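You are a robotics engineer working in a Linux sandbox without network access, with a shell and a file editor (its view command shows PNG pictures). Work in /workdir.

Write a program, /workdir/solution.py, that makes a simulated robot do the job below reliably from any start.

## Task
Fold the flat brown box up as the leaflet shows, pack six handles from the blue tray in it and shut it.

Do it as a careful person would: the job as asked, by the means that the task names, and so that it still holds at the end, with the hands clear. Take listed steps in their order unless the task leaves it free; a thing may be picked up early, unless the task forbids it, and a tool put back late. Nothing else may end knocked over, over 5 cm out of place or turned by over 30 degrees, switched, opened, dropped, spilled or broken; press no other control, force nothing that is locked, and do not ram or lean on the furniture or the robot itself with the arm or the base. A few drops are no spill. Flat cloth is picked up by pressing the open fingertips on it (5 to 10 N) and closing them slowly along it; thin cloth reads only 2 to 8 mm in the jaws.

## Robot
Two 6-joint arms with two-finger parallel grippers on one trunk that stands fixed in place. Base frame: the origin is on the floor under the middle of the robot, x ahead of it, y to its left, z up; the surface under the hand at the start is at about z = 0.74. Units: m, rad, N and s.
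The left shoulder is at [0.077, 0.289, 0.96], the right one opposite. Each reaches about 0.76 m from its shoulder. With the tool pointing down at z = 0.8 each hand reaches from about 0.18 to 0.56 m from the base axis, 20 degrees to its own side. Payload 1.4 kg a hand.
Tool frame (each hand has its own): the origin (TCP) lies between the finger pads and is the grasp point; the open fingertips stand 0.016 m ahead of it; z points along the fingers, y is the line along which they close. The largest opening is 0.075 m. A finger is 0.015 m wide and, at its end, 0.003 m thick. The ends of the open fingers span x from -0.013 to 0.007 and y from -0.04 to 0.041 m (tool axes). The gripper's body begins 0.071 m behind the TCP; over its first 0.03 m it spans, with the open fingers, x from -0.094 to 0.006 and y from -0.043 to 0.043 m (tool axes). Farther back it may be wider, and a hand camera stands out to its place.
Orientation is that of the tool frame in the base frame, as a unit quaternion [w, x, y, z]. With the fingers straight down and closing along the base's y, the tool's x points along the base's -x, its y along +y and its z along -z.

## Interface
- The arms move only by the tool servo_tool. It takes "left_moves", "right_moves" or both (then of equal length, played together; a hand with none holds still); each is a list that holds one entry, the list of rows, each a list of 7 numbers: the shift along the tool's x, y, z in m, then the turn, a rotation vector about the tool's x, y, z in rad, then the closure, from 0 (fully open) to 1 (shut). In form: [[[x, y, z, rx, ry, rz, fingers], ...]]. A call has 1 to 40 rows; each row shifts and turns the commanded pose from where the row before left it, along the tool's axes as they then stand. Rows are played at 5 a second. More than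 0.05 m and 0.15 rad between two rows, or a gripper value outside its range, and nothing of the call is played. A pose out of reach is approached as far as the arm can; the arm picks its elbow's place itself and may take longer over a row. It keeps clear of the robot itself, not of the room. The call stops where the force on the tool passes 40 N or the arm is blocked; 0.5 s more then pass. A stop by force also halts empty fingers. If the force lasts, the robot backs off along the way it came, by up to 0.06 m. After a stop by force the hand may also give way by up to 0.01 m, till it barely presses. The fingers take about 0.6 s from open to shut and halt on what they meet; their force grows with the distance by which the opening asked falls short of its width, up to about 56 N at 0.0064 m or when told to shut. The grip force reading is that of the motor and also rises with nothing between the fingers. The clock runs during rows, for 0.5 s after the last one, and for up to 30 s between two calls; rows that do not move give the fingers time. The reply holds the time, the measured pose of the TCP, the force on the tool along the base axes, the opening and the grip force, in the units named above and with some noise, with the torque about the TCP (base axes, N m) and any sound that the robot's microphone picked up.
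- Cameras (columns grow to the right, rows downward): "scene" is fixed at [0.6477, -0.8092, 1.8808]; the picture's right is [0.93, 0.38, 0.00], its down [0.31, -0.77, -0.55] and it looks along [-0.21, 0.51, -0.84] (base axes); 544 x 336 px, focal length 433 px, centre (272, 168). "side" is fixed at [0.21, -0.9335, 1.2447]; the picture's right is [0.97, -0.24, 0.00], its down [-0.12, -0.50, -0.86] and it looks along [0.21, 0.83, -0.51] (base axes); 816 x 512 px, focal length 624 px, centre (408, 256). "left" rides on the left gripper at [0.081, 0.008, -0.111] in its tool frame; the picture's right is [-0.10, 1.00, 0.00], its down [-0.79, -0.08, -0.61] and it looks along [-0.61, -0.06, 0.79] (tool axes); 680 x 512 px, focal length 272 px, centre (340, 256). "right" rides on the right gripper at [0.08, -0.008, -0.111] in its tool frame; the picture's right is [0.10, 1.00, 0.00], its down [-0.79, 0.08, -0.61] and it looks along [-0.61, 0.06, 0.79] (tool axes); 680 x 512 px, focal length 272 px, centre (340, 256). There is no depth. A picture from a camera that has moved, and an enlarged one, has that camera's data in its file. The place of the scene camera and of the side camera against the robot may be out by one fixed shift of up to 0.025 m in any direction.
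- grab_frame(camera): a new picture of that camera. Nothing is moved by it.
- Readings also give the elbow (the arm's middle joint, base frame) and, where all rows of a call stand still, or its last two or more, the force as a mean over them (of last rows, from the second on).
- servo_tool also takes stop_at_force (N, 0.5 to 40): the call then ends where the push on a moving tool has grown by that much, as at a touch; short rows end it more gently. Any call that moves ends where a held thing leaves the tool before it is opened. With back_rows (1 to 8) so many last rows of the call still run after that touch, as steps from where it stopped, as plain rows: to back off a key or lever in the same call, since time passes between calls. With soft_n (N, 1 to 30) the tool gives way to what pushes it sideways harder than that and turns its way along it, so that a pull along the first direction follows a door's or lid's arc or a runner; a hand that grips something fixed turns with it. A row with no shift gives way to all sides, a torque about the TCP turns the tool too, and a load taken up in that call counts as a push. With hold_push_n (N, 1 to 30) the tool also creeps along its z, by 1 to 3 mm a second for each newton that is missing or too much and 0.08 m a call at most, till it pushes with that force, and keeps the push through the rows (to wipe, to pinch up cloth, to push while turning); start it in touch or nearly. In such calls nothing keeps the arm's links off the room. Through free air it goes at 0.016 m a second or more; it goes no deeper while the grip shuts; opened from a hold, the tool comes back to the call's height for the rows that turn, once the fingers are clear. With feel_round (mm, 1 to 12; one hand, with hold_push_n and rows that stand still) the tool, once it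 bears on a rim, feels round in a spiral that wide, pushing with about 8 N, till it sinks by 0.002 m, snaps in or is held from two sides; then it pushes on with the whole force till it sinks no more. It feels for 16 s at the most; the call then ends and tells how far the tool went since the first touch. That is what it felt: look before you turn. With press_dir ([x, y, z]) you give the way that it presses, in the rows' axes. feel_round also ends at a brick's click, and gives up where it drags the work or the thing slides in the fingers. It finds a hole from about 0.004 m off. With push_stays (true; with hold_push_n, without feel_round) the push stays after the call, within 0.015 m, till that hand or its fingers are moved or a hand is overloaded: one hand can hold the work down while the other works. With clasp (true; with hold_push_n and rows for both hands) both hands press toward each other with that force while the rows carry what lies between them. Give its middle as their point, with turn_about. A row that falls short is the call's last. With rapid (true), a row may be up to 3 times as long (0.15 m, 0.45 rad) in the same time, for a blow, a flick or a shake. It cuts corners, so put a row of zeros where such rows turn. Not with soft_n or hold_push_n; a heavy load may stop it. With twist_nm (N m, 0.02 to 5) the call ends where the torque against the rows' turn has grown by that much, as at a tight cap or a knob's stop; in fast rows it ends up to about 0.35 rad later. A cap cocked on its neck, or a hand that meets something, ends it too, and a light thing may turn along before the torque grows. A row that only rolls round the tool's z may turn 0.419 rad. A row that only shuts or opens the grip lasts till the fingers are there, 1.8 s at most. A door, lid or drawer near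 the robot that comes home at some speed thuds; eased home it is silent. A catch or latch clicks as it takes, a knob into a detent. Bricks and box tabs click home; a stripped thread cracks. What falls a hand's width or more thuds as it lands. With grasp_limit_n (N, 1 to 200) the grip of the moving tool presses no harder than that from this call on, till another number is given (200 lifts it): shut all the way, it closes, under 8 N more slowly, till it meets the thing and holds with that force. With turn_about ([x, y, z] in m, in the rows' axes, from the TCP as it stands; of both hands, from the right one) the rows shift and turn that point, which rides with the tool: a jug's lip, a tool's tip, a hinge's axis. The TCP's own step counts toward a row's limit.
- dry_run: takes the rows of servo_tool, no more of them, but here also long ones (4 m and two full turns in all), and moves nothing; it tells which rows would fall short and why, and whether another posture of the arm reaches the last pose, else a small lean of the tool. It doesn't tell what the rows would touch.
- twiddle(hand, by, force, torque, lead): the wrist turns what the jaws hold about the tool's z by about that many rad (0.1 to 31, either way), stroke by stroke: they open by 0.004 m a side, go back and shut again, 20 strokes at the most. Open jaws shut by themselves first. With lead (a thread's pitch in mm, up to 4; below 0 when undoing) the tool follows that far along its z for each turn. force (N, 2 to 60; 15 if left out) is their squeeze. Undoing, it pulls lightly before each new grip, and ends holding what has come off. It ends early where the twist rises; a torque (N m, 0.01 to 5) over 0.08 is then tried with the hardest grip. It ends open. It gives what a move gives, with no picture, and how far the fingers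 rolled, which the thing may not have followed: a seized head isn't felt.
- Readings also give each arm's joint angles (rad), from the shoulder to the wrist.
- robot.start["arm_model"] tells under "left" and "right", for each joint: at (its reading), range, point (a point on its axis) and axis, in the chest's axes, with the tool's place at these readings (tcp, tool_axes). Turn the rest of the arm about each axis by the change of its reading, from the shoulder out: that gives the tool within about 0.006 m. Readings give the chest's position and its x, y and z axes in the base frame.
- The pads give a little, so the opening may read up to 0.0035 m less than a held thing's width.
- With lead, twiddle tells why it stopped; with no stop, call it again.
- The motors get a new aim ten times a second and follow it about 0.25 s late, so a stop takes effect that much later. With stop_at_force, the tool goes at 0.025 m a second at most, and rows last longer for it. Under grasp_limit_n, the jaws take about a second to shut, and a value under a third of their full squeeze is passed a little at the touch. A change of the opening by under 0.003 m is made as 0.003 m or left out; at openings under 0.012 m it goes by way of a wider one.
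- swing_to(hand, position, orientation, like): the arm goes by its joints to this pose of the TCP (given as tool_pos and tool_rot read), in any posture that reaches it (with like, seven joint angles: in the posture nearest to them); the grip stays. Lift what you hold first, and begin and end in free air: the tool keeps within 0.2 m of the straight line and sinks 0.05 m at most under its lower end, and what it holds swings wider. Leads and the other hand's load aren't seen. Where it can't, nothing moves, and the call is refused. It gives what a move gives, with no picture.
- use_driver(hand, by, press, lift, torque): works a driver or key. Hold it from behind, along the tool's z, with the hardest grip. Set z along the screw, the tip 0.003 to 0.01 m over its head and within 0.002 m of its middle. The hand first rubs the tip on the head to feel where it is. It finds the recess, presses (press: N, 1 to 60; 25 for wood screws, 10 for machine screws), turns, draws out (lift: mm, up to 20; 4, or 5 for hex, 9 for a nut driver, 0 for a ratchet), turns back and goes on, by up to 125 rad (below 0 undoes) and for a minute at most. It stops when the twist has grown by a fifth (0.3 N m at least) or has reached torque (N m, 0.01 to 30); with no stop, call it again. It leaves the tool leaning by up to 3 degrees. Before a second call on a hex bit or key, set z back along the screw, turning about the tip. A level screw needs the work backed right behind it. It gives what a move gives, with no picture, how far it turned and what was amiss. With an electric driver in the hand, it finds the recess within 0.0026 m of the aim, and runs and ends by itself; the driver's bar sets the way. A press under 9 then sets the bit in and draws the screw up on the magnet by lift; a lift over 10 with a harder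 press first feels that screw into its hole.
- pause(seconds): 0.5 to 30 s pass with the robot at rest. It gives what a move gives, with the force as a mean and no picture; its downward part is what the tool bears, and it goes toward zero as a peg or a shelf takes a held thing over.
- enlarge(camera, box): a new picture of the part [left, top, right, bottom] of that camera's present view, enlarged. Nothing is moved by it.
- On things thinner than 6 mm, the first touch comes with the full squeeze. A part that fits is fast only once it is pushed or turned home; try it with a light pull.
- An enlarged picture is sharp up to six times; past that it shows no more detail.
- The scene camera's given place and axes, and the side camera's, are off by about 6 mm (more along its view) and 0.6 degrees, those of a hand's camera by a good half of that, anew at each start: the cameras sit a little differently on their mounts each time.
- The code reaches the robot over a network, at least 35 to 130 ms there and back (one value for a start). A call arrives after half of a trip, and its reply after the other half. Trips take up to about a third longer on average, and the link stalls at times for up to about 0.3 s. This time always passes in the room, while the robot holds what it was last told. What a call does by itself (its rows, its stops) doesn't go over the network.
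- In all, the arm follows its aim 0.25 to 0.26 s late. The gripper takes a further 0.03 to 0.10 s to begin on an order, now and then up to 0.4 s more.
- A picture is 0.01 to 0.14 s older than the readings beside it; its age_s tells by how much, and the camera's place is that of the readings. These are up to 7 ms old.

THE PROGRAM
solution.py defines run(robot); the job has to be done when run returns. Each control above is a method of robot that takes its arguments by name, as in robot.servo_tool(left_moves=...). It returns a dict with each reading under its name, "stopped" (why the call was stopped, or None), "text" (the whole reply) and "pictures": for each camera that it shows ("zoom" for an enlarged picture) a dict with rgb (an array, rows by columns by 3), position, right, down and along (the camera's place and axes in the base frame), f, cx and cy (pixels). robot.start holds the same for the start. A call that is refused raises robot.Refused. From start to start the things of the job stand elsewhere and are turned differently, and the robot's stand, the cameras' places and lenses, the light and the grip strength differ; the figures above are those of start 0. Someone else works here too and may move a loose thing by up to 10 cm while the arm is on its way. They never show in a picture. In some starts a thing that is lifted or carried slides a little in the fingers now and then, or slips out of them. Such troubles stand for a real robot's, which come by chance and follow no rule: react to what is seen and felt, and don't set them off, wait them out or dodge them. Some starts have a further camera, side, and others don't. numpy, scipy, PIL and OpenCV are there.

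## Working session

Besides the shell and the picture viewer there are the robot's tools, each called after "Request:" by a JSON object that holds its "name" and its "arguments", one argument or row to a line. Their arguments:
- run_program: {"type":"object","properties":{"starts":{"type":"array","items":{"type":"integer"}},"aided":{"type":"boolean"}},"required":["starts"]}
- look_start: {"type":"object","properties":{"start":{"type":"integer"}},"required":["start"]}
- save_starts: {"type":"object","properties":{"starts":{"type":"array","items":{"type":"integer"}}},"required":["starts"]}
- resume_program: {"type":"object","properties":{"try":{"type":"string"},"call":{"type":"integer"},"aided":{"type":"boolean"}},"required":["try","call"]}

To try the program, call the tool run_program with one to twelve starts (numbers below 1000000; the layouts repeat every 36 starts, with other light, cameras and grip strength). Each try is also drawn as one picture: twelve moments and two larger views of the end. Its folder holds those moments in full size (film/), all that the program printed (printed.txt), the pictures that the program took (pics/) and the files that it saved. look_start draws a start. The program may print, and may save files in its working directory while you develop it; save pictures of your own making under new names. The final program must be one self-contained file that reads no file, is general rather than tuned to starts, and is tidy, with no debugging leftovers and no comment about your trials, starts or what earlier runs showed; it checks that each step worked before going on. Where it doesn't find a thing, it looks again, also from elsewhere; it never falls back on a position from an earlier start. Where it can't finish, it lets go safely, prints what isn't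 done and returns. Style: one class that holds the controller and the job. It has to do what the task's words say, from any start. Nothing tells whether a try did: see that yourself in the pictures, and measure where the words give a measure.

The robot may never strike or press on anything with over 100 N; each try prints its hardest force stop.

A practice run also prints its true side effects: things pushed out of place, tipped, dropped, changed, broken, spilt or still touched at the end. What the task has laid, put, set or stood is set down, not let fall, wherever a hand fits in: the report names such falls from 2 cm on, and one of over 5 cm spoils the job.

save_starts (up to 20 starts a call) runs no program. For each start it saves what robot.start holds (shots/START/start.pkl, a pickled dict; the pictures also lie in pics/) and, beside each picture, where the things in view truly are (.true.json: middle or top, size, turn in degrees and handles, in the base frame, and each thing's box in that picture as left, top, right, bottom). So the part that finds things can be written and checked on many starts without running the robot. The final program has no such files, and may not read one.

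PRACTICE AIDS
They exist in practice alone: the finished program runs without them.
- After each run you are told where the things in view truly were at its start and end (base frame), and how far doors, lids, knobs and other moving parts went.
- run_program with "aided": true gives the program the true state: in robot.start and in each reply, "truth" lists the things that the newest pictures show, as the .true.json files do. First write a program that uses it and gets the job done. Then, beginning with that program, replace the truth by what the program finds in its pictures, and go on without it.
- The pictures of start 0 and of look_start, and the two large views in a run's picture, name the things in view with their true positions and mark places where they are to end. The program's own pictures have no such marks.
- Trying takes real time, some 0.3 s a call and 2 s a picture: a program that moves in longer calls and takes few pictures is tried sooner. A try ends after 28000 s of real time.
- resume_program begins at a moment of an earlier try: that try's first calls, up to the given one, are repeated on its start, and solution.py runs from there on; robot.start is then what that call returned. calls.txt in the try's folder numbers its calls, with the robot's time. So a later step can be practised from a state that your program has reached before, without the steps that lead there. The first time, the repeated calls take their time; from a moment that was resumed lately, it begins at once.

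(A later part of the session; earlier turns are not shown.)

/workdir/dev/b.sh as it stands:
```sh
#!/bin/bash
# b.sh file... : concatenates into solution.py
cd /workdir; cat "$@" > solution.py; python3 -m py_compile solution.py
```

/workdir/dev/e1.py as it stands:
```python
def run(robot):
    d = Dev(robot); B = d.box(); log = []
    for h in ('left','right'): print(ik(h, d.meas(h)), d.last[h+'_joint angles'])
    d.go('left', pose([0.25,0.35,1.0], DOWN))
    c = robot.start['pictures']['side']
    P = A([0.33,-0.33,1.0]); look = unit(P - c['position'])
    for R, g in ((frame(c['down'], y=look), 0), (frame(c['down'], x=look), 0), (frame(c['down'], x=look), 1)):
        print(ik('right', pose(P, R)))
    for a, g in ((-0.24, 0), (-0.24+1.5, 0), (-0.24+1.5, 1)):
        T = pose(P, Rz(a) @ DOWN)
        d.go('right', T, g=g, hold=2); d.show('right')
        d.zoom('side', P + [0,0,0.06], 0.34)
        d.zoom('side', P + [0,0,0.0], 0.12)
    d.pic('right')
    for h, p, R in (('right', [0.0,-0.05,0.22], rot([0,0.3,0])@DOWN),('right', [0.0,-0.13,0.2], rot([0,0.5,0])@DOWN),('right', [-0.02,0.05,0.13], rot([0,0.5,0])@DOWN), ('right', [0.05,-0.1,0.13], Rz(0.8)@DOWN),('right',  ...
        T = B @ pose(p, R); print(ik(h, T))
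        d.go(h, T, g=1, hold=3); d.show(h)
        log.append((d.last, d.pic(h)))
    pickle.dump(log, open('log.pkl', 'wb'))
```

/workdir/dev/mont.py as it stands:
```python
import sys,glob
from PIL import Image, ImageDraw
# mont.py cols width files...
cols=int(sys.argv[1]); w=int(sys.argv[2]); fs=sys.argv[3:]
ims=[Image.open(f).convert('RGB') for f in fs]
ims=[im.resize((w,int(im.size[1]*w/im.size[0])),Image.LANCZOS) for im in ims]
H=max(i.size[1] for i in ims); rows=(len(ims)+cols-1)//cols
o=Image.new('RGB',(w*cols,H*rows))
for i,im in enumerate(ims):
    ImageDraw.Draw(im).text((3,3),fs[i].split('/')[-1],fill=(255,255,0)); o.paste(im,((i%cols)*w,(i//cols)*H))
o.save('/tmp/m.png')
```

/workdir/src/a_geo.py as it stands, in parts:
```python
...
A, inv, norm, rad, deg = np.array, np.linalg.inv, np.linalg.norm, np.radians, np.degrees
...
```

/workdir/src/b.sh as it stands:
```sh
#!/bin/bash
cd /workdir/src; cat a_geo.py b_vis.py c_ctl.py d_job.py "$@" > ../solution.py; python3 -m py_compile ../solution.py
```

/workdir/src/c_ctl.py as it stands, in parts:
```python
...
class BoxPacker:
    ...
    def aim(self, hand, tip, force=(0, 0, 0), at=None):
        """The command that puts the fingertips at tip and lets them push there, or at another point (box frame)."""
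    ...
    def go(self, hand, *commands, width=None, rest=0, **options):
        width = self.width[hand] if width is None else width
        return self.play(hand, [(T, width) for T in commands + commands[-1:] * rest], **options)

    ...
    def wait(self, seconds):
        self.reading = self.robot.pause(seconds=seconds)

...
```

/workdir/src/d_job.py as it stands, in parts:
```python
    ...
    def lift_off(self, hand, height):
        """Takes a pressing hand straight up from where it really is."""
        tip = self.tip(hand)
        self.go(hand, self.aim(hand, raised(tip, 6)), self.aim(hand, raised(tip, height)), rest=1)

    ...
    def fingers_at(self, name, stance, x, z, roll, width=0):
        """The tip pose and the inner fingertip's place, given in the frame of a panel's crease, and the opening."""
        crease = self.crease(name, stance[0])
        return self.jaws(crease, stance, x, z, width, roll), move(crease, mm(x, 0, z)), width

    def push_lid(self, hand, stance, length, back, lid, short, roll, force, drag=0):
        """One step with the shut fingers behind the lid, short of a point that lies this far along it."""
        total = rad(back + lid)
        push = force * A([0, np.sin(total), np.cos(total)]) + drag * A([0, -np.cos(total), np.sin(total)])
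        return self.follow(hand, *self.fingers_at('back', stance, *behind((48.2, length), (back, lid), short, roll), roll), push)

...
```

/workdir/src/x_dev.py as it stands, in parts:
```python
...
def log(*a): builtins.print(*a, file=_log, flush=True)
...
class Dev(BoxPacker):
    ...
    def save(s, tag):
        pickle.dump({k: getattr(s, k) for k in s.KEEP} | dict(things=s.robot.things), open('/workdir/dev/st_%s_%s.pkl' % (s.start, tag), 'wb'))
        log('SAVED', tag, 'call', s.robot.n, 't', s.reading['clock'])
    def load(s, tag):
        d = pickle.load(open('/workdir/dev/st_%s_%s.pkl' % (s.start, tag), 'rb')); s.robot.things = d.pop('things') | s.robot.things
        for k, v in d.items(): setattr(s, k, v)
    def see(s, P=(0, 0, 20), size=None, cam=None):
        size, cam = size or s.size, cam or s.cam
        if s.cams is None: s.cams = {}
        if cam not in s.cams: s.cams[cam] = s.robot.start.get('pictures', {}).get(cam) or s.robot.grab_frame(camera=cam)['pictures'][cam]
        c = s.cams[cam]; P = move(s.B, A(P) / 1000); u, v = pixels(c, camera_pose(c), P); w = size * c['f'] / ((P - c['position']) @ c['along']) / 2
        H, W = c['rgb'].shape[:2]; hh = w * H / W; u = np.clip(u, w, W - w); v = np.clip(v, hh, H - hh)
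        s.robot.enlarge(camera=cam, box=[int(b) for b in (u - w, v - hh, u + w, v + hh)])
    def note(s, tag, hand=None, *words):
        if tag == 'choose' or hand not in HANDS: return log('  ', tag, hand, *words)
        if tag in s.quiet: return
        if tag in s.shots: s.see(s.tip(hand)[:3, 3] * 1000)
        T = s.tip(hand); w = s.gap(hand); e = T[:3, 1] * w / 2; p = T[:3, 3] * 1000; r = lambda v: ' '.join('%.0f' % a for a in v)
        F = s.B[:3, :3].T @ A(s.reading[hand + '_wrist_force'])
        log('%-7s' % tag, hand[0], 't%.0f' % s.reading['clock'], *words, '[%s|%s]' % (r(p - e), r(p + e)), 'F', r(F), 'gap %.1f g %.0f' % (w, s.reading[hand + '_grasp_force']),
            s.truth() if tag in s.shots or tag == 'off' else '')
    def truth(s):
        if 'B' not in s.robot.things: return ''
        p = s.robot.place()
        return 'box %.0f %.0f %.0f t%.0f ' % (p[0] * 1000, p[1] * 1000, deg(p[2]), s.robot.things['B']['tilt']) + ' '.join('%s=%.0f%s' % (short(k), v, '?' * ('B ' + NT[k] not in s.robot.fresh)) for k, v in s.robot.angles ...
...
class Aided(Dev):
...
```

```bash
cd /workdir; cat src/d_job.py; cat src/x_dev.py
```

```text
    # ------------------------------------------------------------ flaps that lie on the table

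    def crease(self, name, along=0.0):
        """A frame on the table under a panel's crease, with x pointing out over the panel."""
        panel = PANELS[name]
        return pose(panel['point'] * [1, 1, 0], rot(UP * panel['way'])) @ pose(mm(0, along, 0))

    @staticmethod
    def jaws(crease, stance, x, z, width, roll):
        """The tip pose with the inner fingertip at (x, z) in a crease's frame and the outer one roll degrees above it."""
        _, side, lean = stance
        R = rot([0, -rad(roll), 0])
        middle = mm(x, 0, z + 6 * abs(np.sin(rad(lean)))) + R @ mm(width / 2, 0, 0)
        return crease @ pose(middle, R @ rot([rad(lean), 0, 0]) @ axes(-UP, [0, side, 0]))

    def fold_flap(self, hand, name, length, spots):
        """Creases a flap until it stays upright."""
        for _ in range(9):
            if self.angles[name] > UPRIGHT:
                return
            self.stroke(hand, name, length, spots)
        raise Unfinished('the %s would not stay up' % name)

    def stroke(self, hand, name, length, spots):
        """One finger holds the card down inside the crease, while the other one lifts the flap and folds it over."""
        angle, hinges = self.angles[name], [name]
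        flat = angle < 7
        roll0, roll1 = (-2, 26) if flat else (-2, 35) if angle < 45 else (10, 32)
        inset = min(length + 5, (FULL_WIDTH - 6 - length * np.cos(rad(angle - roll0))) / np.cos(rad(roll0)))
        inset = min(inset, 18) if flat else inset
        top = np.interp(inset - length, [-20, 3], [120, 167])
        above = length * np.sin(rad(min(angle, 90))) + 12

        def span(fold, roll):
            """The opening at which the outer finger holds the flap at this angle."""
            fold, roll = rad(fold), rad(roll)
            if fold - roll <= np.pi / 2:
                return inset * np.cos(roll) + length * np.cos(fold - roll) + 1.4 * np.sin(fold - roll)
            return (inset * np.sin(fold) + 2.8) / np.sin(fold - roll)

        def place(stance, width, roll, z=2.8):
            return self.jaws(self.crease(name, stance[0]), stance, -inset, z, width, roll)

        def press(width, roll, force=PRESS, squeeze=0):
            crease = self.crease(name, stance[0])
            return self.aim(hand, place(stance, width, roll), crease[:3, :3] @ [-force / 14, 0, -force],
                            move(crease, mm(-inset, 0, 2.8))), width - squeeze

        opening = min(FULL_WIDTH, span(angle, roll0) + 6)
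        stance = self.choose(
            hand, list(itertools.product(spots, (1, -1), (0, -10, 10, -20, 20))),
            lambda option: [place(option, opening, roll0, above), place(option, opening, roll0),
                            place(option, 55, roll1), place(option, 30, roll1)],
            [other for other in NAMES if hinges[0] in PANELS[other]['chain']],
            lambda option: abs(option[2]) / 150 + abs(option[0]) / 2000)
        self.approach(hand, place(stance, opening, roll0, above + 15), opening, TABLE + 0.08)
        self.look(hand, hinges)
        self.settle(hand, place(stance, opening, roll0, 9))
        self.play(hand, [(self.aim(hand, place(stance, opening, roll0, z)), opening) for z in (6, 3, 0, -3, -5)]
                  + [press(opening, roll0, force) for force in (7, 13, PRESS, PRESS)])
        self.note('planted', hand, name)
        self.play(hand, [press(span(angle, roll0), roll0, squeeze=4)] * 3, grasp_limit_n=12)
        slack = np.clip(self.gap(hand) - span(angle, roll0), -4, 4)
        self.note('shut', hand, name, 'slack %.1f' % slack)
        held = length * np.sin(rad(angle - roll0)) - inset * np.sin(rad(roll0))
        carried = lambda roll: min(top, roll + deg(np.arcsin(min(0.9, (held + inset * np.sin(rad(roll))) / length))))
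        lift = lambda a, b, count: [press(span(carried(roll), roll) + slack, roll, squeeze=3)
                                    for roll in np.linspace(a, b, count + 1)[1:]]
        if flat:
            path = lift(roll0, roll1, 9)
            self.play(hand, path + path[-1:] * 2 + [press(opening, roll, 16) for roll in (20, 14)])
        else:
            self.play(hand, lift(roll0, 18, 6))
            self.note('rolled', hand, name)
            path = lift(18, roll1, 4)
            if angle > 25 and carried(roll1) - roll1 > 48:
                path += [press(span(fold, roll1), roll1, squeeze=2.5) for fold in np.linspace(carried(roll1), top, 8)[1:]]
            widths = np.linspace(path[-1][1], opening, 7)[1:]
            self.play(hand, path + path[-1:] * 20 + [press(width, roll) for width, roll in zip(widths, np.linspace(roll1, 14, 6))],
                      grasp_limit_n=30)
        self.note('over', hand, name, 'top %.0f' % top)
        self.lift_off(hand, 58)
        self.doubt(3, 1)
        self.look(hand, hinges)
        self.note('off', hand, name)

    def lift_off(self, hand, height):
        """Takes a pressing hand straight up from where it really is."""
        tip = self.tip(hand)
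        self.go(hand, self.aim(hand, raised(tip, 6)), self.aim(hand, raised(tip, height)), rest=1)

    # ------------------------------------------------------------ the ears

    def fold_ear(self, hand, side, end):
        name, wall = '%s %s ear' % (side, end), side + ' side'
        k, e = (1 if side == 'far' else -1), (1 if end == 'front' else -1)

        def grasp(angle, wall_angle, reach=38, depth=22, lean=0):
            M = panel_poses(np.eye(4), dict(self.angles, **{wall: wall_angle, name: angle}))[name]
            R = M[:3, :3] @ axes([-k, 0, 0], [0, k * e, 0]) @ rot([0, rad(lean), 0])
            return pose(move(M, mm(k * (86.5 + depth), e * (73.1 + reach), 1.4)), R)

        for _ in range(4):
            if self.angles[name] > 87:
                return
            start = lambda lean=0: grasp(self.angles[name], self.angles[wall], lean=lean)
            lean = self.choose(hand, (0, -12, 12, -24, 24),
                               lambda lean: [raised(start(lean), 45)] + [grasp(a, 88, lean=lean) for a in
                                                                         np.linspace(self.angles[name], 155, 5)],
                               NAMES, lambda lean: abs(lean) / 150)
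            self.approach(hand, raised(start(lean), 55), 36)
            self.look(hand, [name, wall])
            self.settle(hand, start(lean))
            self.grip(hand, 0, grasp_limit_n=40)
            self.note('pinch', hand, name)
            twist = lambda a, b, n: [self.aim(hand, grasp(angle, 88, lean=lean), [0, 0, -16]) for angle in np.linspace(a, b, n)]
            if self.gap(hand) > 1:
                self.go(hand, *twist(self.angles[name], 155, 22))
                self.wait(5)
                self.note('over', hand, name)
                self.go(hand, *twist(155, 90, 9), self.aim(hand, grasp(90, 88, lean=lean)), rest=1)
            self.grip(hand, 25)
            self.go(hand, raised(self.command[hand], 60), rest=1)
            self.doubt(4, 2)
            self.look(hand, [name, wall])
            self.note('off', hand, name)
        raise Unfinished('the %s would not stay in' % name)

    # ------------------------------------------------------------ holding the box down

    def pin(self, hand, spots, leans, force, push=(0, 0), avoid=()):
        """Presses the shut fingers on card that lies on the table; leans are the ways (u, v) that the hand may tilt."""
        def tip(option):
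            spot, lean, heading = option
            R = axes([-np.tan(rad(lean[0])), -np.tan(rad(lean[1])), -1], [np.cos(rad(heading)), np.sin(rad(heading)), 0])
            return pose(mm(*spot, 2.8 + 6 * abs(R[2, 0]) + 2.6 * abs(R[2, 1])), R)

        option = self.choose(hand, list(itertools.product(spots, leans, range(0, 360, 30))),
                             lambda option: [tip(option), raised(tip(option), 50)], avoid=avoid,
                             cost=lambda option: norm(option[1]) / 300)
        self.approach(hand, raised(tip(option), 60), 0)
        self.go(hand, *[self.aim(hand, raised(tip(option), z)) for z in (30, 12, 7, 3, -1, -5, -8)],
                *[self.aim(hand, tip(option), A([*push, -force]) * share) for share in (0.6, 0.8, 1, 1)])
        self.note('pinned', hand)

    def hold(self, hand, walls, spots, leans, avoid=(), moves=()):
        """Takes a wall between the fingers; the hand must also be able to follow the box to the places in moves."""
        def tip(option):
            angle, middle = self.angles[option[0]], -3.4 if option[0] == 'front' else 0
            return self.fingers_at(option[0], option[1:], middle + 21 * np.cos(rad(angle)), 21, angle - 90)[0]

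        option = self.choose(hand, list(itertools.product(walls, spots, (1, -1), leans)),
                             lambda option: [tip(option), raised(tip(option), 45)]
                             + [inv(self.B) @ place_pose(place) @ tip(option) for place in moves],
                             walls + (('rim', 'inner', 'far front ear', 'near front ear') if 'front' in walls else ()),
                             lambda option: abs(option[3]) / 200 + abs(option[1] - spots[0]) / 500, avoid, fixed=2)
        for _ in range(3):
            self.approach(hand, raised(tip(option), 55), 36)
            self.look(hand, [option[0]])
            self.settle(hand, tip(option))
            self.grip(hand, 0, grasp_limit_n=50)
            self.note('hold', hand)
            if 1 < self.gap(hand) < 12:
                self.angles[option[0]] = 90
                self.grasp[hand] = tip(option)
                self.go(hand, self.aim(hand, self.grasp[hand]), rest=1)
                return
            self.let_go(hand)
        raise Unfinished('the box could not be held')

    def bear_down(self, hand, force, against=0):
        """Presses the held box on the table, and braces it against a force along v."""
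        self.go(hand, *[self.aim(hand, raised(self.grasp[hand], z)) for z in (4, 0, -4)],
                *[self.aim(hand, self.grasp[hand], A([0, -against, -force]) * share) for share in (0.4, 0.75, 1, 1)])

    def let_go(self, hand):
        self.go(hand, self.aim(hand, self.tip(hand)))
        self.grip(hand, 30)
        self.lift_off(hand, 55)
        self.grasp.pop(hand, None)
        self.doubt(3, 1.5)

    def slide(self, hand, place):
        """Draws the held box over the table to another place."""
        start, grasp = self.state[-3:].copy(), self.grasp[hand]
        count = int(norm((place - start) * [1, 1, 0.2]) / 0.01) + 1
        self.go(hand, *[self.aim(hand, inv(self.B) @ place_pose(start + (place - start) * k / count) @ raised(grasp, 1))
                        for k in range(count + 1)], rest=1)
        self.state[-3:] = place
        self.settle(hand, grasp)
        B = self.B @ self.tip(hand) @ inv(grasp)
        self.state[-3:] = *(self.B @ self.tip(hand))[:2, 3] - B[:2, :2] @ grasp[:2, 3], np.arctan2(B[1, 0], B[0, 0])
        self.doubt(4, 3)
        self.note('slid', hand, np.round(self.state[-3:], 3))

    # ------------------------------------------------------------ the front wall and the lid

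    def fingers_at(self, name, stance, x, z, roll, width=0):
        """The tip pose and the inner fingertip's place, given in the frame of a panel's crease, and the opening."""
        crease = self.crease(name, stance[0])
        return self.jaws(crease, stance, x, z, width, roll), move(crease, mm(x, 0, z)), width

    def push_lid(self, hand, stance, length, back, lid, short, roll, force, drag=0):
        """One step with the shut fingers behind the lid, short of a point that lies this far along it."""
        total = rad(back + lid)
        push = force * A([0, np.sin(total), np.cos(total)]) + drag * A([0, -np.cos(total), np.sin(total)])
        return self.follow(hand, *self.fingers_at('back', stance, *behind((48.2, length), (back, lid), short, roll), roll), push)

    def raise_lid(self):
        """The left hand tips the box, so that the right one gets under the lid and can fold it up with the back wall."""
        at = lambda stance, x, z, roll=-42: self.fingers_at('back', stance, x, z, roll)
        stance = self.choose('right', list(itertools.product((0,), (1, -1), (0, -12, 12))),
                             lambda option: [at(option, *key)[0] for key in ((207, 8), (85, 110, -62), (55, 30, -62), (2, 42))],
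                             [name for name in NAMES if 'back' in PANELS[name]['chain']], lambda option: abs(option[2]) / 150, fixed=1)
        self.approach('right', raised(at(stance, 207, 8)[0], 50), 0)
        self.look('right')
        self.hold('left', ('front',), (0,), (0, -12, 12))
        self.settle('right', at(stance, 209, 8)[0])
        self.go('left', self.aim('left', raised(turn_about(mm(0, 78, 0), [-rad(7), 0, 0]) @ self.grasp['left'], 1)), rest=1)
        self.go('right', *[self.aim('right', at(stance, x, 7)[0]) for x in (190, 174)])
        self.bear_down('left', 18, 2)
        self.extra = np.zeros(3)
        for step in ((8, 8, 20, -42, 1), (14, 14, 24, -46, 1), (18, 24, 30, -52, 1), (20, 36, 36, -58, 1), (22, 48, 44, -62, 1),
                     (20, 54, 65, -62, 1), (18, 56, 85, -62, 1.8), (16, 56, 105, -62, 2.5), (16, 52, 124, -62, 3)):
            self.push_lid('right', stance, 143.7, *step)
        self.note('st', 'right')
        for x, z, roll, inward, up in ((47, 34, -60, 3, 1.5), (40, 38, -58, 4, 1.5), (31, 40, -54, 4.5, 1), (21, 40, -50, 5, 0.5),
                                       (11, 39, -46, 5, 0), (1, 38, -42, 5, 0), (1, 38, -42, 5, 0)):
            self.follow('right', *at(stance, x, z, roll), A([0, inward, up]))
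        self.note('st', 'right')
        self.go('right', *[self.aim('right', at(stance, x, z, -50)[0]) for x, z in ((20, 40), (55, 42), (110, 60), (170, 90))])
        self.let_go('left')


import os, pickle, builtins
np.set_printoptions(precision=4, suppress=True, linewidth=200)
_log = open('log.txt', 'w')
def log(*a): builtins.print(*a, file=_log, flush=True)
TN = {'front wall':'front','wall top':'rim','inner wall':'inner','back wall':'back','lid':'lid','lid flap':'flap','left side':'far side','right side':'near side','left front ear':'far front ear','right front ear':'near front ear','left back ear':'far back ear','right back ear':'near back ear','left lid wing':'far wing','right lid wing':'near wing'}
NT = {v: k for k, v in TN.items()}
short = lambda k: ''.join(w[0] for w in k.split()) if ' ' in k else k
class Spy:
    def __init__(s, robot): s.r = robot; s.start = robot.start; s.Refused = robot.Refused; s.things = {}; s.handles = []; s.fresh = set(); s.n = 0; s.take(robot.start)
    def take(s, r):
        for t in r.get('truth') or []: s.things[t['name'].replace('flat brown box', 'B').strip()] = t
        fresh = {t['name'].replace('flat brown box', 'B').strip() for t in r.get('truth') or []}
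        if 'B lid' in fresh and 'B back wall' not in fresh and s.things['B']['tilt'] < 2:
            p = move(inv(place_pose(s.place())), s.things['B lid']['pivot'])
            s.things['B back wall'] = dict(now=round(float(deg(np.arctan2(p[2] - 0.0012, -p[1] - 0.0765))), 1))
        if fresh: s.fresh = fresh
        if r.get('truth'): s.handles = [t for t in r['truth'] if t['name'] == 'handle']
        odd = [l for l in r.get('text','').split('\n') if not l.startswith(('left_','right_','clock','chest')) and 'joints allow' not in l and 'stops so far' not in l and l.strip()]
        if odd and 'left_tool_pos' in r and s.n: log('   NOTE', s.n, ' | '.join(odd)[:260])
        return r
    def __getattr__(s, name):
        def call(**kw):
            r = getattr(s.r, name)(**kw); s.n += 1
            return s.take(r)
        return call
    def angles(s): return {n: s.things.get('B '+k, {}).get('now', 0.) for k, n in TN.items()}
    def place(s): b = s.things['B']; return A([b['centre'][0], b['centre'][1], rad(b['yaw'] % 360 - 180)])
class Dev(BoxPacker):
    shots = (); quiet = (); mute = (); cam = 'side'; size = 0.35
    def __init__(s, robot, name='x'):
        spy = Spy(robot)
        if 'left_tool_pos' not in spy.start: spy.start = spy.pause(seconds=0.5)
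        super().__init__(spy); s.start = os.getcwd().split('start')[-1]; s.cams = None; s.t0 = spy.start['clock']
    KEEP = 'command width trim local angles mount state cover grasp'.split()
    def save(s, tag):
        pickle.dump({k: getattr(s, k) for k in s.KEEP} | dict(things=s.robot.things), open('/workdir/dev/st_%s_%s.pkl' % (s.start, tag), 'wb'))
        log('SAVED', tag, 'call', s.robot.n, 't', s.reading['clock'])
    def load(s, tag):
        d = pickle.load(open('/workdir/dev/st_%s_%s.pkl' % (s.start, tag), 'rb')); s.robot.things = d.pop('things') | s.robot.things
        for k, v in d.items(): setattr(s, k, v)
    def see(s, P=(0, 0, 20), size=None, cam=None):
        size, cam = size or s.size, cam or s.cam
        if s.cams is None: s.cams = {}
        if cam not in s.cams: s.cams[cam] = s.robot.start.get('pictures', {}).get(cam) or s.robot.grab_frame(camera=cam)['pictures'][cam]
        c = s.cams[cam]; P = move(s.B, A(P) / 1000); u, v = pixels(c, camera_pose(c), P); w = size * c['f'] / ((P - c['position']) @ c['along']) / 2
        H, W = c['rgb'].shape[:2]; hh = w * H / W; u = np.clip(u, w, W - w); v = np.clip(v, hh, H - hh)
        s.robot.enlarge(camera=cam, box=[int(b) for b in (u - w, v - hh, u + w, v + hh)])
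    def note(s, tag, hand=None, *words):
        if tag == 'choose' or hand not in HANDS: return log('  ', tag, hand, *words)
        if tag in s.quiet: return
        if tag in s.shots: s.see(s.tip(hand)[:3, 3] * 1000)
        T = s.tip(hand); w = s.gap(hand); e = T[:3, 1] * w / 2; p = T[:3, 3] * 1000; r = lambda v: ' '.join('%.0f' % a for a in v)
        F = s.B[:3, :3].T @ A(s.reading[hand + '_wrist_force'])
        log('%-7s' % tag, hand[0], 't%.0f' % s.reading['clock'], *words, '[%s|%s]' % (r(p - e), r(p + e)), 'F', r(F), 'gap %.1f g %.0f' % (w, s.reading[hand + '_grasp_force']),
            s.truth() if tag in s.shots or tag == 'off' else '')
    def truth(s):
        if 'B' not in s.robot.things: return ''
        p = s.robot.place()
        return 'box %.0f %.0f %.0f t%.0f ' % (p[0] * 1000, p[1] * 1000, deg(p[2]), s.robot.things['B']['tilt']) + ' '.join('%s=%.0f%s' % (short(k), v, '?' * ('B ' + NT[k] not in s.robot.fresh)) for k, v in s.robot.angles().items() if abs(v) > 1.5 and k not in s.mute)
def guard(f):
    def run(robot):
        try: f(robot)
        except Unfinished as e: log('UNFINISHED', e)
    return run
class Aided(Dev):
    def look(s, hand, hinges=(), reaches=(12, 8, 5, 3, 3)):
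        view = s.picture(hand); p = s.robot.place()
        if norm(p[:2] - s.state[-3:-1]) > 0.006 or abs(p[2] - s.state[-1]) > 0.03: s.doubt(10, 4); s.state[-3:] = p
        f = s.fit(hand, view, s.state[-3:], s.robot.angles(), {n: 1.0 for n in HINGES}, reaches)
        if f is None or f['share'] < 0.6: log('   BAD LOOK', f and f['share']); s.angles = s.robot.angles(); return
        s.accept(hand, f)
    def begin(s):
        s.start_estimate(s.robot.place(), [0.002, 0.002, 0.01])
        s.park('left')
        for p, z, x in (((0, 0, 130), -UP, [-1, 0, 0]), ((0, -30, 100), [0.3, 0, -1], [0, -1, 0]), ((0, -30, 100), [0, 0.3, -1], [-0.3, 1, 0])):
            s.approach('right', pose(mm(*p), axes(z, x)), 75); s.look('right', reaches=(30, 20, 12, 8, 5, 3, 3))
        log('cal', np.round(deg(s.state[9:15]), 1), np.round(s.state[15:18] * 1000), np.round(s.local['right'] * 1000, 1))
```

```bash
cd /workdir; cat src/e1.py; echo ------; cat src/e2_front.py; echo ------; cat src/e3.py; cat dev/last.sh
```

```text
@guard
def run(robot):
    d = Aided(robot); 
    d.begin()
    for side in ('far', 'near'):
        d.fold_flap('right', side + ' side', [side + ' side'], 48, 87, (0, -40, 40))
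    d.save('sides')
    for end in ('front', 'back'):
        for side in ('far', 'near'): d.fold_ear('right', side, end)
    d.save('ears')
------
def wall_grasp(d, k, v, flip, lean, height=20):
    name = ('far' if k > 0 else 'near') + ' side'
    M = panel_poses(np.eye(4), d.angles)[name]
    R = M[:3,:3] @ rot([0,0,-k*rad(lean)]) @ axes([-k,0,0],[0,flip,0])
    return pose(move(M, mm(k*(86.5+height), v, 1.4)), R)
def stiffness(d, hand, tip, at):
    T = d.B @ tip @ inv(TIP); J = posture(hand, T)['J']
    J = d.B[:3,:3].T @ (J[:3] + np.cross(J[3:].T, move(d.B, at) - T[:3,3]).T)
    return inv(J / STIFFNESS @ J.T)
def curl_point(front, rim, inner, back=23):
    way = lambda a: A([np.cos(rad(a)), np.sin(rad(a))])
    total = front + rim + inner
    edge = [0, 1.4] + 48.2*way(front) + 6.8*way(front+rim) + 45*way(total)
    return edge - back*way(max(total, 58)) + 1.4*way(total-90)
@guard
def run(robot):
    d = Aided(robot); d.load('leftcal'); d.robot.n=209
    d.shots=('st',)
    opt = (-1,-30,1,8)
    G = wall_grasp(d,*opt); k=opt[0]
    d.approach('right', raised(G,50), 30); d.look('right'); d.settle('right', G); d.grip('right',0,grasp_limit_n=50)
    d.angles['near side']=90; G = wall_grasp(d,*opt)
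    hand='left'
    def step(stance, x, z, roll, width=0):
        crease = d.crease('front', stance[0])
        return d.jaws(crease, stance, x, z, width, roll), move(crease, mm(x,0,z)), width
    R=-42
    stance = (10,1,0)
    d.approach(hand, raised(step(stance,115,8,R)[0], 40), 0); d.look(hand)
    d.settle(hand, step(stance,115,8,R)[0])
    d.go('right', d.aim('right', turn_about(mm(0,-330,0),[rad(4),0,0])@G), rest=1)
    d.go(hand, *[d.aim(hand, step(stance,x,7,R)[0]) for x in (100,87)])
    d.go('right', *[d.aim('right', raised(G,z)) for z in (12,8,4,0,-4)], *[d.aim('right', G, [0,0,-f]) for f in (8,14,19,19)])
    d.note('st',hand)
    extra = np.zeros(3)
    def follow(entry, N, total, more=(0,0,0), limit=4, **o):
        nonlocal extra
        tip, at, width = entry
        F = N*A([0,-np.sin(rad(total)),np.cos(rad(total))]) + more + extra
        ok = d.play(hand, [(d.aim(hand, tip, F, at), width)]*2, **o)
        miss = at - move(d.tip(hand) @ inv(tip), at)
        extra = .8*extra + .6 * stiffness(d, hand, tip, at) @ miss
        extra *= min(1, limit/norm(extra))
        return F, miss
    for f in (18,28,42,58,74,90):
        F, miss = follow(step(stance, *curl_point(f, 9, 7, np.interp(f,[18,60],[15,25])), np.interp(f,[20,90],[R,-36])), 1.5, f+16)
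        d.note('x', hand, f, np.round(F,1), np.round(miss*1000))
    for _ in range(2):
        F, miss = follow(step(stance, *curl_point(90, 25, 10), -36), 5.5, 125)
    d.note('x', hand, np.round(F,1), np.round(miss*1000))
    for x, z, roll, outer, fx, fz in ((-15,73,-36,18,-5,-3),(-22,69,-36,18,-4.5,-4),(-26,63,-35,16,-4,-5.5),(-29,56,-33,12,-3.5,-6.5),(-31,48,-29,8,-3,-8),(-31,40,-22,5,-3,-9),(-31,32,-15,4,-3,-9.5),(-30,24,-8,3,-3,-10),(-28,16,-2,2,-3,-9),(-26,15,0,2,-4,-7)):
        F, miss = follow(step(stance, x, z, roll, (outer-x)/np.cos(rad(roll))), 0,0, [0,fx,fz], 7, grasp_limit_n=50)
        d.note('st' if z<50 else 'x', hand, x, z, np.round(F,1), np.round(miss*1000))
    for w in (20,14,9):
        F, miss = follow(step(stance, 1.4-w, 15, 0, w), 0,0, [0,-5,-3], 3, grasp_limit_n=50)
        d.note('st', hand, w, np.round(F,1), np.round(miss*1000))
    d.grip(hand, 0, grasp_limit_n=50); d.wait(1); d.note('st',hand)
    d.grip(hand, 30); d.lift_off(hand, 70); d.note('st',hand)
    d.save('front')
------
@guard
def run(robot):
    d = Aided(robot); d.load('under'); d.robot.n=499; d.grasp={}; d.command={h:d.measured(h) for h in HANDS}; d.width=dict(left=75,right=0)
    d.cam='scene'; d.mute=('front','rim','inner','far side','near side','far front ear','near front ear')
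    d.quiet=('planted','shut','rolled','follow'); d.shots=('st',)
    d.doubt(10,3); d.look('right')
    for side in ('far','near'): d.fold_flap('right', side+' wing', 39.3, (0,-15,15))
    d.raise_lid(); d.note('st','right'); d.save('lidfree')
    stance = (0,-1,0)
    def show(*a):
        d.see((0,0,60),0.32,'side'); d.see((0,0,60),0.32,'scene'); log(*a,d.truth())
    ls=(0,1,0)
    rim=lambda x,z: d.fingers_at('front',ls,x,z,-42)
    d.approach('left', raised(rim(-5,53)[0],45),0); d.look('left'); d.settle('left',rim(-5,59)[0])
    d.go('left',*[d.aim('left',rim(-5,z)[0]) for z in (56,53,50,47)],*[d.aim('left',rim(-5,53)[0],[0,0,-f]) for f in (6,10,14,14)])
    d.note('pinned','left')
    d.go('right',*[d.aim('right',d.fingers_at('back',stance,*behind((48.2,45),(b,8),0,-100),-62)[0]) for b in (15,25,33)],rest=1)
    d.extra=np.zeros(3); d.quiet=()
    push=lambda b,l,N,T=0,roll=-42: d.push_lid('right',stance,45,b,l,0,roll,N,T)
    for b,l,N in ((45,9,0.7),(57,11,1.2),(69,14,1.7),(80,18,2.2),(88,24,2.5),(89,38,3),(89,52,3.2)): push(b,l,N,roll=np.interp(b,[45,80],[-62,-45]))
    show('52')
    for l in (64,72,78): push(89,l,3.5,0.7); show(l)
    d.save('ajar')
#!/bin/bash
# last.sh cols width [pattern] ; montage only of pictures newer than the resume point
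cd /workdir; R=$(ls -d runs/* | tail -1); echo $R; tail -1 $R/calls.txt; cat $R/log.txt; python3 dev/mont.py ${1:-4} ${2:-450} $(ls $R/pics/${3:-*zoom}.png | tail -${4:-40})
```

View /workdir/start0/pics/000_side.png

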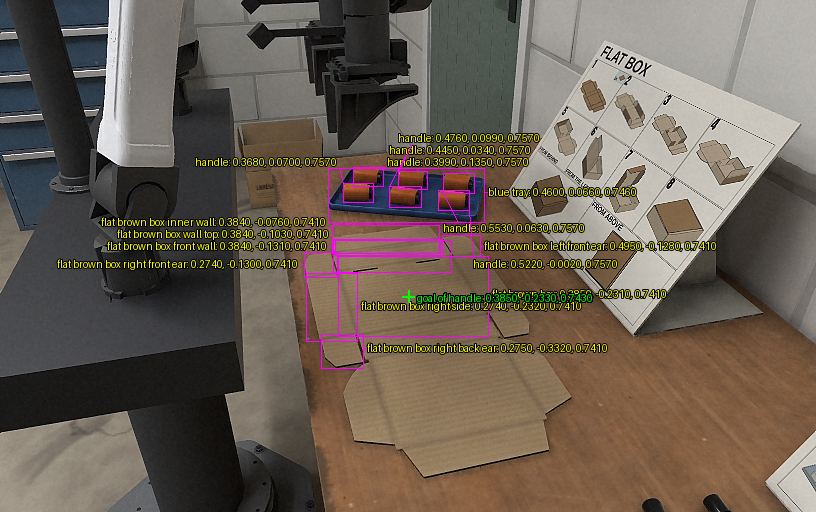

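```bash
cd /workdir; bash dev/last.sh 4 450 '*zoom' 8 | tail -40; ls runs/053_start5 runs/053_start5/pics | tail -30; ls pics
```

```text
runs/053_start5
586 997.0 s enlarge
   choose right (0, 1, 0) room 0.50 free 10
over    r t903 far wing top 167 [37 -201 0|101 -201 16] F 0 -0 18 gap 65.6 g 0 
off     r t905 far wing [36 -200 54|100 -201 70] F 4 -1 -0 gap 66.4 g 0 box 399 -123 -8 t0 flap=90 fbe=90 nbe=91 fw=92 nw=84
   choose right (0, 1, 0) room 0.39 free 39
over    r t929 near wing top 167 [-37 -198 2|-97 -198 17] F -3 1 21 gap 61.2 g 0 
off     r t930 near wing [-37 -200 57|-97 -200 71] F 1 -0 -1 gap 61.6 g 0 box 398 -123 -8 t0 flap=90 fbe=90 nbe=91 fw=92 nw=94
   choose right (0, -1, 0) room 0.36 free 71
   choose left ('front', 0, 1, -12) room 0.34 free 42
hold    l t944 [1 69 22|1 78 21] F 1 0 1 gap 8.8 g 50 
st      r t962 [-1 -126 36|-1 -126 36] F -1 -2 -0 gap 0.0 g 0 box 397 -121 -7 t0 back=31 lid=19 flap=89? fbe=90 nbe=91 fw=92? nw=94?
st      r t970 [0 -75 47|0 -75 47] F 1 -7 7 gap 0.0 g 1 box 397 -120 -7 t0 back=90 lid=10 flap=89? fbe=91 nbe=91 fw=92? nw=94?
st      r t975 [0 -249 89|0 -249 89] F -1 1 -0 gap 0.0 g 0 box 397 -123 -8 t0 back=38? lid=10 flap=89 fbe=91? nbe=91? fw=92? nw=94?
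SAVED lidfree call 560 t 975.0
pinned  l t984 [-1 74 47|-1 74 47] F 2 -1 13 gap 0.0 g 38 
follow  r t987 [-0.   0.4  0.6] [ 0. -0.  1.] [-0 -138 70|-0 -138 70] F 1 -1 -2 gap 0.0 g 0 
follow  r t988 [-0.1  0.4  0.5] [-1. -2. -2.] [1 -119 85|1 -119 85] F 0 -1 -1 gap 0.0 g 0 
follow  r t989 [-0.3  0.4  0.5] [-1. -2. -1.] [1 -98 92|1 -98 92] F 0 -1 0 gap 0.0 g 0 
follow  r t990 [-0.3  1.2 -0. ] [-0.  0.  0.] [0 -80 93|0 -80 93] F -2 -1 -0 gap 0.0 g 0 
follow  r t991 [-0.1  1.9 -0.9] [0. 1. 0.] [-0 -64 92|-0 -64 92] F 0 -1 0 gap 0.0 g 0 
follow  r t992 [-0.1  3.  -2.4] [-1.  3. -1.] [1 -54 87|1 -54 87] F 0 -3 2 gap 0.0 g 0 
follow  r t993 [-0.2  3.1 -3.2] [-1.  2.  1.] [1 -46 78|1 -46 78] F -1 -3 3 gap 0.0 g 0 
52 box 397 -123 -8 t0 back=91 lid=46 flap=89 fbe=91 nbe=91? fw=92? nw=94?
follow  r t994 [-0.2  3.6 -3.4] [-1.  2.  1.] [1 -40 70|1 -40 70] F -0 -3 3 gap 0.0 g 0 
64 box 397 -123 -8 t0 back=91 lid=60 flap=89 fbe=91 nbe=91? fw=92? nw=94?
follow  r t996 [-0.2  3.4 -3.6] [-1.  2.  1.] [1 -38 65|1 -38 65] F -0 -3 2 gap 0.0 g 0 
72 box 397 -123 -8 t0 back=91 lid=70 flap=89 fbe=91 nbe=91? fw=92? nw=94?
follow  r t997 [-0.1  3.9 -4.7] [-1.  3. -2.] [1 -37 63|1 -37 63] F 0 -4 5 gap 0.0 g 0 
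78 box 397 -122 -8 t0 back=91 lid=72 flap=89 fbe=91 nbe=91? fw=92? nw=94?
SAVED ajar call 586 t 996.7
593_left.json
593_left.png
614_scene.json
614_scene.png
615_zoom.json
615_zoom.png
623_zoom.json
623_zoom.png
628_zoom.json
628_zoom.png
630_left.json
630_left.png
643_side.json
643_side.png
644_zoom.json
644_zoom.png
645_zoom.json
645_zoom.png
647_zoom.json
647_zoom.png
648_zoom.json
648_zoom.png
650_zoom.json
650_zoom.png
651_zoom.json
651_zoom.png
653_zoom.json
653_zoom.png
654_zoom.json
654_zoom.png
```

```bash
cd /workdir; ls runs | head -20; ls runs/001*/pics | head -30; ls /tmp/*.png | head -30
```

```text
002_start0
003_start0
004_start0
005_start12
006_start12
007_start12
008_start12
009_start12
010_start14
011_start14
012_start14
013_start12
014_start12
015_start12
016_start12
017_start12
018_start12
019_start12
020_start12
021_start12
/tmp/m.png
/tmp/m2.pngls: cannot access 'runs/001*/pics': No such file or directory
```

```bash
cd /workdir; ls runs/002*/pics | head -30; ls runs/003*/pics | head; ls -la pics; grep -n enlarge runs/002*/calls.txt runs/003*/calls.txt | head
```

```text
000_left.json
000_left.png
000_right.json
000_right.png
000_scene.json
000_scene.png
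000_side.json
000_side.png
001_zoom.json
001_zoom.png
002_zoom.json
002_zoom.png
003_zoom.json
003_zoom.png
004_zoom.json
004_zoom.png
005_zoom.json
005_zoom.png
006_zoom.json
006_zoom.png
007_zoom.json
007_zoom.png
008_zoom.json
008_zoom.png
000_left.json
000_left.png
000_right.json
000_right.png
000_scene.json
000_scene.png
000_side.json
000_side.png
015_side.json
015_side.png
total 8
drwxr-xr-x 2 agent agent 4096 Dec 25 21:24 .
drwxr-xr-x 9 agent agent 4096 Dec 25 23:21 ..
runs/002_start0/calls.txt:1:1 0.2 s enlarge
runs/002_start0/calls.txt:2:2 0.3 s enlarge
runs/002_start0/calls.txt:3:3 0.5 s enlarge
runs/002_start0/calls.txt:4:4 0.6 s enlarge
runs/002_start0/calls.txt:5:5 0.7 s enlarge
runs/002_start0/calls.txt:6:6 0.8 s enlarge
runs/002_start0/calls.txt:7:7 0.9 s enlarge
runs/002_start0/calls.txt:8:8 1.0 s enlarge
runs/003_start0/calls.txt:14:14 10.5 s enlarge
```

```bash
cd /workdir; python3 dev/mont.py 4 450 runs/002_start0/pics/00[1-8]_zoom.png
```

```text
(no output)
```

View /tmp/m.png

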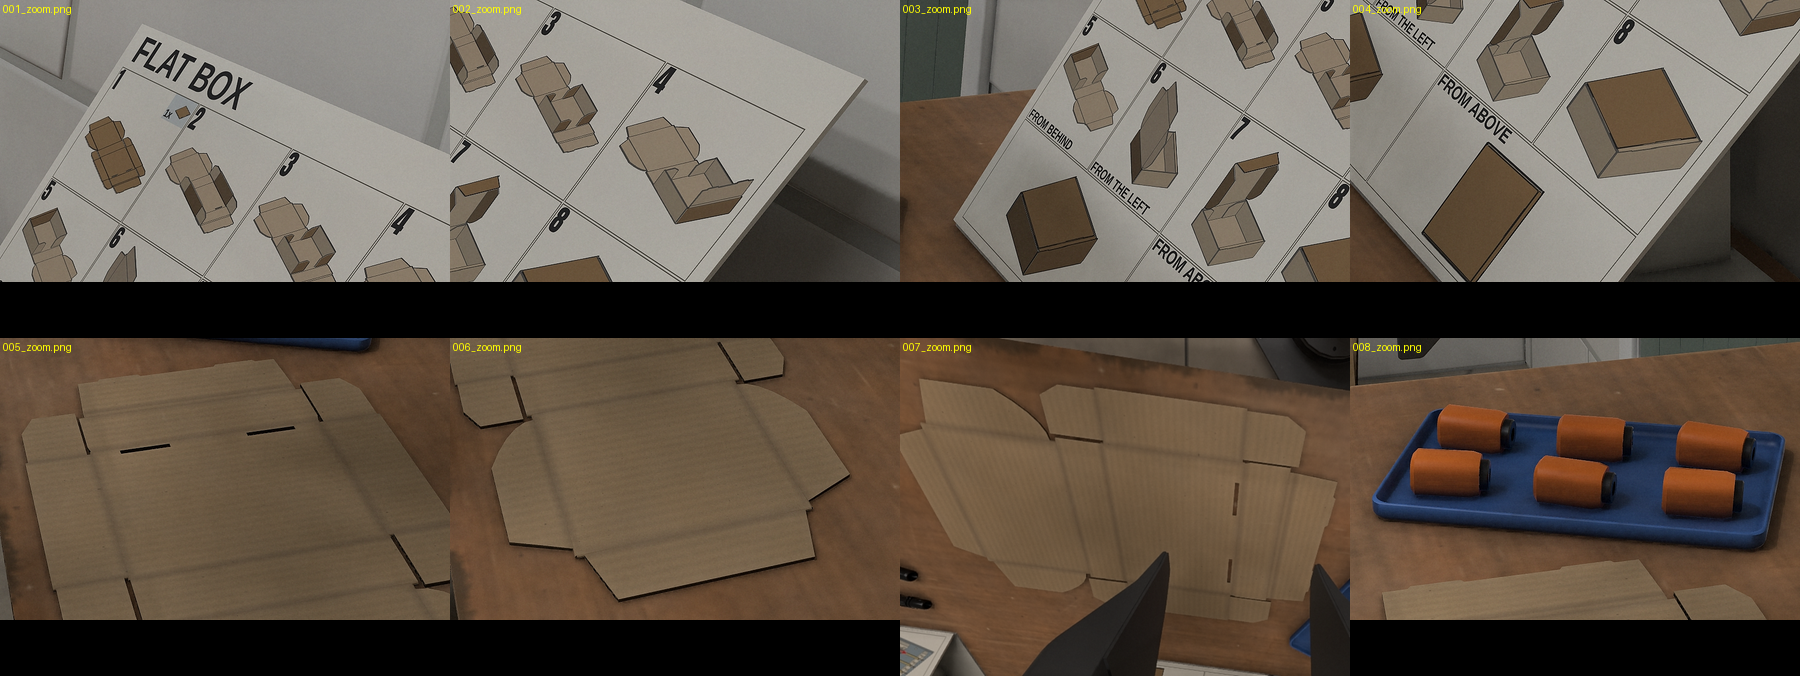

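```bash
cd /workdir; cat > src/e4.py <<'E'
@guard
def run(robot):
    d = Aided(robot); d.load('ajar'); d.robot.n=586
    d.cam='scene'; d.mute=('front','rim','inner','far side','near side','far front ear','near front ear')
    d.shots=('st',)
    stance = (0,-1,0)
    def show(*a):
        d.see((0,30,50),0.28,'side'); d.see((0,30,50),0.28,'scene'); log(*a,d.truth())
    ls=(0,1,0)
    rim=lambda x,z: d.fingers_at('front',ls,x,z,-42)
    push=lambda b,l,N,T=0,roll=-42,r=45: d.push_lid('right',stance,r,b,l,0,roll,N,T)
    d.extra=A([0,0.3,-1.])
    show('start')
    push(89,70,3,0.7)
    d.go('left',d.aim('left',rim(-3,57)[0]),rest=1); d.note('x','left'); show('unpress')
    d.go('left',d.aim('left',rim(-12,58)[0]),rest=1); d.note('x','left'); show('nudge')
    for l in (78,84): push(89,l,3.5,0.7); show(l)
    d.go('left',d.aim('left',rim(15,65)[0]),d.aim('left',rim(40,110)[0]),rest=1)
    push(89,90,4,0.7); show(90)
    d.save('closing')
    for r in (70,95,120): 
        push(90,90,4,0,r=r)
    show('slid')
    for N in (7,10): push(90,90,N,0,r=120)
    show('pressed')
    d.lift_off('right',60); d.wait(2); show('free'); d.wait(20); show('later')
E
src/b.sh x_dev.py e4.py
```

```text
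(no output)
```

Request:
{"name": "resume_program", "arguments": {
  "try": "053_start5",
  "call": 586,
  "aided": true
}}

```text
start 5: the program ran to its end; ended at 1038 s after 37 calls; force stops 0; side effects: flat box lid is still touched; picture: runs/054_start5/film.png
truly, at the start (base frame, m): flat brown box middle [0.43, -0.17, 0.741], turned 180.0 degrees; handle middle [0.514, 0.126, 0.757], turned -80.0 degrees; flat brown box inside top [0.43, -0.172, 0.743], turned 180.0 degrees; handle middle [0.333, 0.162, 0.757], turned -74.0 degrees; handle middle [0.499, 0.197, 0.757], turned -70.0 degrees; handle middle [0.416, 0.179, 0.757], turned -81.0 degrees; handle middle [0.431, 0.109, 0.757], turned -73.0 degrees; handle middle [0.348, 0.091, 0.757], turned -84.0 degrees; flat brown box right front ear middle [0.32, -0.067, 0.741], turned to -0.0 degrees (shut 90.0, open 0.0); flat brown box right side middle [0.319, -0.17, 0.741], turned to 0.0 degrees (shut 90.0, open 0.0); flat brown box front wall middle [0.43, -0.069, 0.741], turned to -0.0 degrees (shut 90.0, open 0.0); flat brown box wall top middle [0.43, -0.042, 0.741], turned to -0.0 degrees (shut 90.0, open 0.0); flat brown box inner wall middle [0.43, -0.015, 0.741], turned to 0.0 degrees (shut 90.0, open 0.0); flat brown box right back ear middle [0.319, -0.27, 0.741], turned to 0.0 degrees (shut 90.0, open 0.0); flat brown box back wall middle [0.43, -0.271, 0.741], turned to -0.0 degrees (shut 90.0, open 0.0); flat brown box left front ear middle [0.541, -0.068, 0.741], turned to -0.0 degrees (shut 90.0, open 0.0)
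truly, at the end (base frame, m): flat brown box middle [0.41, -0.04, 0.741], turned 174.0 degrees; handle middle [0.513, 0.128, 0.757], turned -81.0 degrees; flat brown box inside top [0.41, -0.042, 0.743], turned 174.0 degrees; handle middle [0.333, 0.165, 0.757], turned -75.0 degrees; handle middle [0.499, 0.198, 0.757], turned -71.0 degrees; handle middle [0.416, 0.182, 0.757], turned -82.0 degrees; handle middle [0.43, 0.111, 0.757], turned -74.0 degrees; handle middle [0.347, 0.095, 0.757], turned -85.0 degrees; flat brown box lid flap middle [0.417, 0.02, 0.835], turned to 89.9 degrees (shut 90.0, open 0.0); flat brown box lid middle [0.409, -0.052, 0.821], turned to 64.0 degrees (shut 90.0, open 0.0); flat brown box wall top middle [0.418, 0.033, 0.79], turned to 86.7 degrees (shut 90.0, open 0.0); flat brown box inner wall middle [0.418, 0.029, 0.766], turned to 92.5 degrees (shut 90.0, open 0.0); flat brown box front wall middle [0.419, 0.036, 0.766], turned to 89.4 degrees (shut 90.0, open 0.0); flat brown box right lid wing middle [0.33, -0.032, 0.806], turned to 93.8 degrees (shut 90.0, open 0.0); flat brown box back wall middle [0.402, -0.116, 0.766], turned to 89.9 degrees (shut 90.0, open 0.0); flat brown box left back ear middle [0.461, -0.119, 0.765], turned to 91.2 degrees (shut 90.0, open 0.0)
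truly, parts that move: flat brown box right front ear turns from 90 (shut) to 0 (open) degrees: -0 at the start, -0 to -0 on the way, -0 at the end; flat brown box right side turns from 90 (shut) to 0 (open) degrees: 0 at the start, 0 to 90.2 on the way, 90.1 at the end; flat brown box front wall turns from 90 (shut) to 0 (open) degrees: -0 at the start, -0 to 90.4 on the way, 89.4 at the end; flat brown box wall top turns from 90 (shut) to 0 (open) degrees: -0 at the start, -0 to 87.4 on the way, 86.7 at the end; flat brown box inner wall turns from 90 (shut) to 0 (open) degrees: 0 at the start, 0 to 93.6 on the way, 92.5 at the end; flat brown box right back ear turns from 90 (shut) to 0 (open) degrees: 0 at the start, 0 to 91 on the way, 91 at the end; flat brown box back wall turns from 90 (shut) to 0 (open) degrees: -0 at the start, -0.1 to 90.6 on the way, 89.9 at the end; flat brown box left front ear turns from 90 (shut) to 0 (open) degrees: -0 at the start, -0 to -0 on the way, -0 at the end
```

```bash
cd /workdir; bash dev/last.sh 4 450 '*zoom' 20
```

```text
runs/054_start5
623 1037.6 s enlarge
start box 397 -122 -8 t0 back=91 lid=72 flap=89 fbe=91 nbe=91 fw=92? nw=94?
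follow  r t999 [-0.2  1.7 -2.5] [-1.  1.  4.] [1 -37 63|1 -37 63] F 0 -1 1 gap 0.0 g 0 
x       l t1000 [-1 73 52|-1 73 52] F 0 -1 0 gap 0.0 g 38 
unpress box 397 -122 -8 t0 back=90 lid=72 flap=89 fbe=91 nbe=91 fw=92? nw=94?
x       l t1001 [-2 70 53|-2 70 53] F 0 2 -0 gap 0.0 g 38 
nudge box 397 -122 -8 t0 back=91 lid=71 flap=93 fbe=91 nbe=91 fw=92? nw=94?
follow  r t1002 [-0.1  2.6 -4.2] [-1.  3. -2.] [1 -37 63|1 -37 63] F 0 -3 5 gap 0.0 g 0 
78 box 397 -122 -7 t0 back=91 lid=71 flap=94 fbe=91 nbe=91 fw=92? nw=94?
follow  r t1004 [ 0.1  3.8 -6.3] [-1.  3. -7.] [1 -35 63|1 -35 63] F -1 -4 8 gap 0.0 g 0 
84 box 397 -121 -7 t0 back=91 lid=71 flap=95 fbe=91 nbe=91 fw=92? nw=94?
follow  r t1006 [ 0.   3.  -7.3] [-3. -3. -9.] [3 -30 61|3 -30 61] F -0 -3 9 gap 0.0 g 0 
90 box 399 -115 -7 t0 back=91 lid=73 flap=92 fbe=91 nbe=91 fw=92 nw=94?
SAVED closing call 607 t 1006.3
follow  r t1008 [-0.1  1.9 -7.5] [ -5.  -2. -10.] [5 -4 61|5 -4 61] F 2 -4 10 gap 0.0 g 0 
follow  r t1009 [-0.1  2.  -7.4] [-4. -0. -9.] [4 19 60|4 19 60] F -1 -4 11 gap 0.0 g 0 
follow  r t1010 [-0.1  2.1 -7.4] [ -4.  -0. -10.] [4 44 61|4 44 61] F -1 -4 10 gap 0.0 g 0 
slid box 410 -41 -7 t0 back=91 lid=73 flap=92 fbe=91 nbe=91 fw=92 nw=94?
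follow  r t1011 [ -0.1   2.1 -10.4] [-4. -0. -9.] [4 44 60|4 44 60] F -1 -3 12 gap 0.0 g 0 
follow  r t1012 [ -0.1   2.2 -13.4] [-4. -0. -8.] [4 44 59|4 44 59] F -0 -3 16 gap 0.0 g 0 
pressed box 410 -41 -7 t0 back=91 lid=73 flap=92 fbe=91 nbe=91 fw=92 nw=94?
free box 410 -40 -6 t0 back=90 lid=64 flap=90 fbe=91? nbe=91? fw=92 nw=94
later box 410 -40 -6 t0 back=90 lid=64 flap=90 fbe=91? nbe=91? fw=92 nw=94
```

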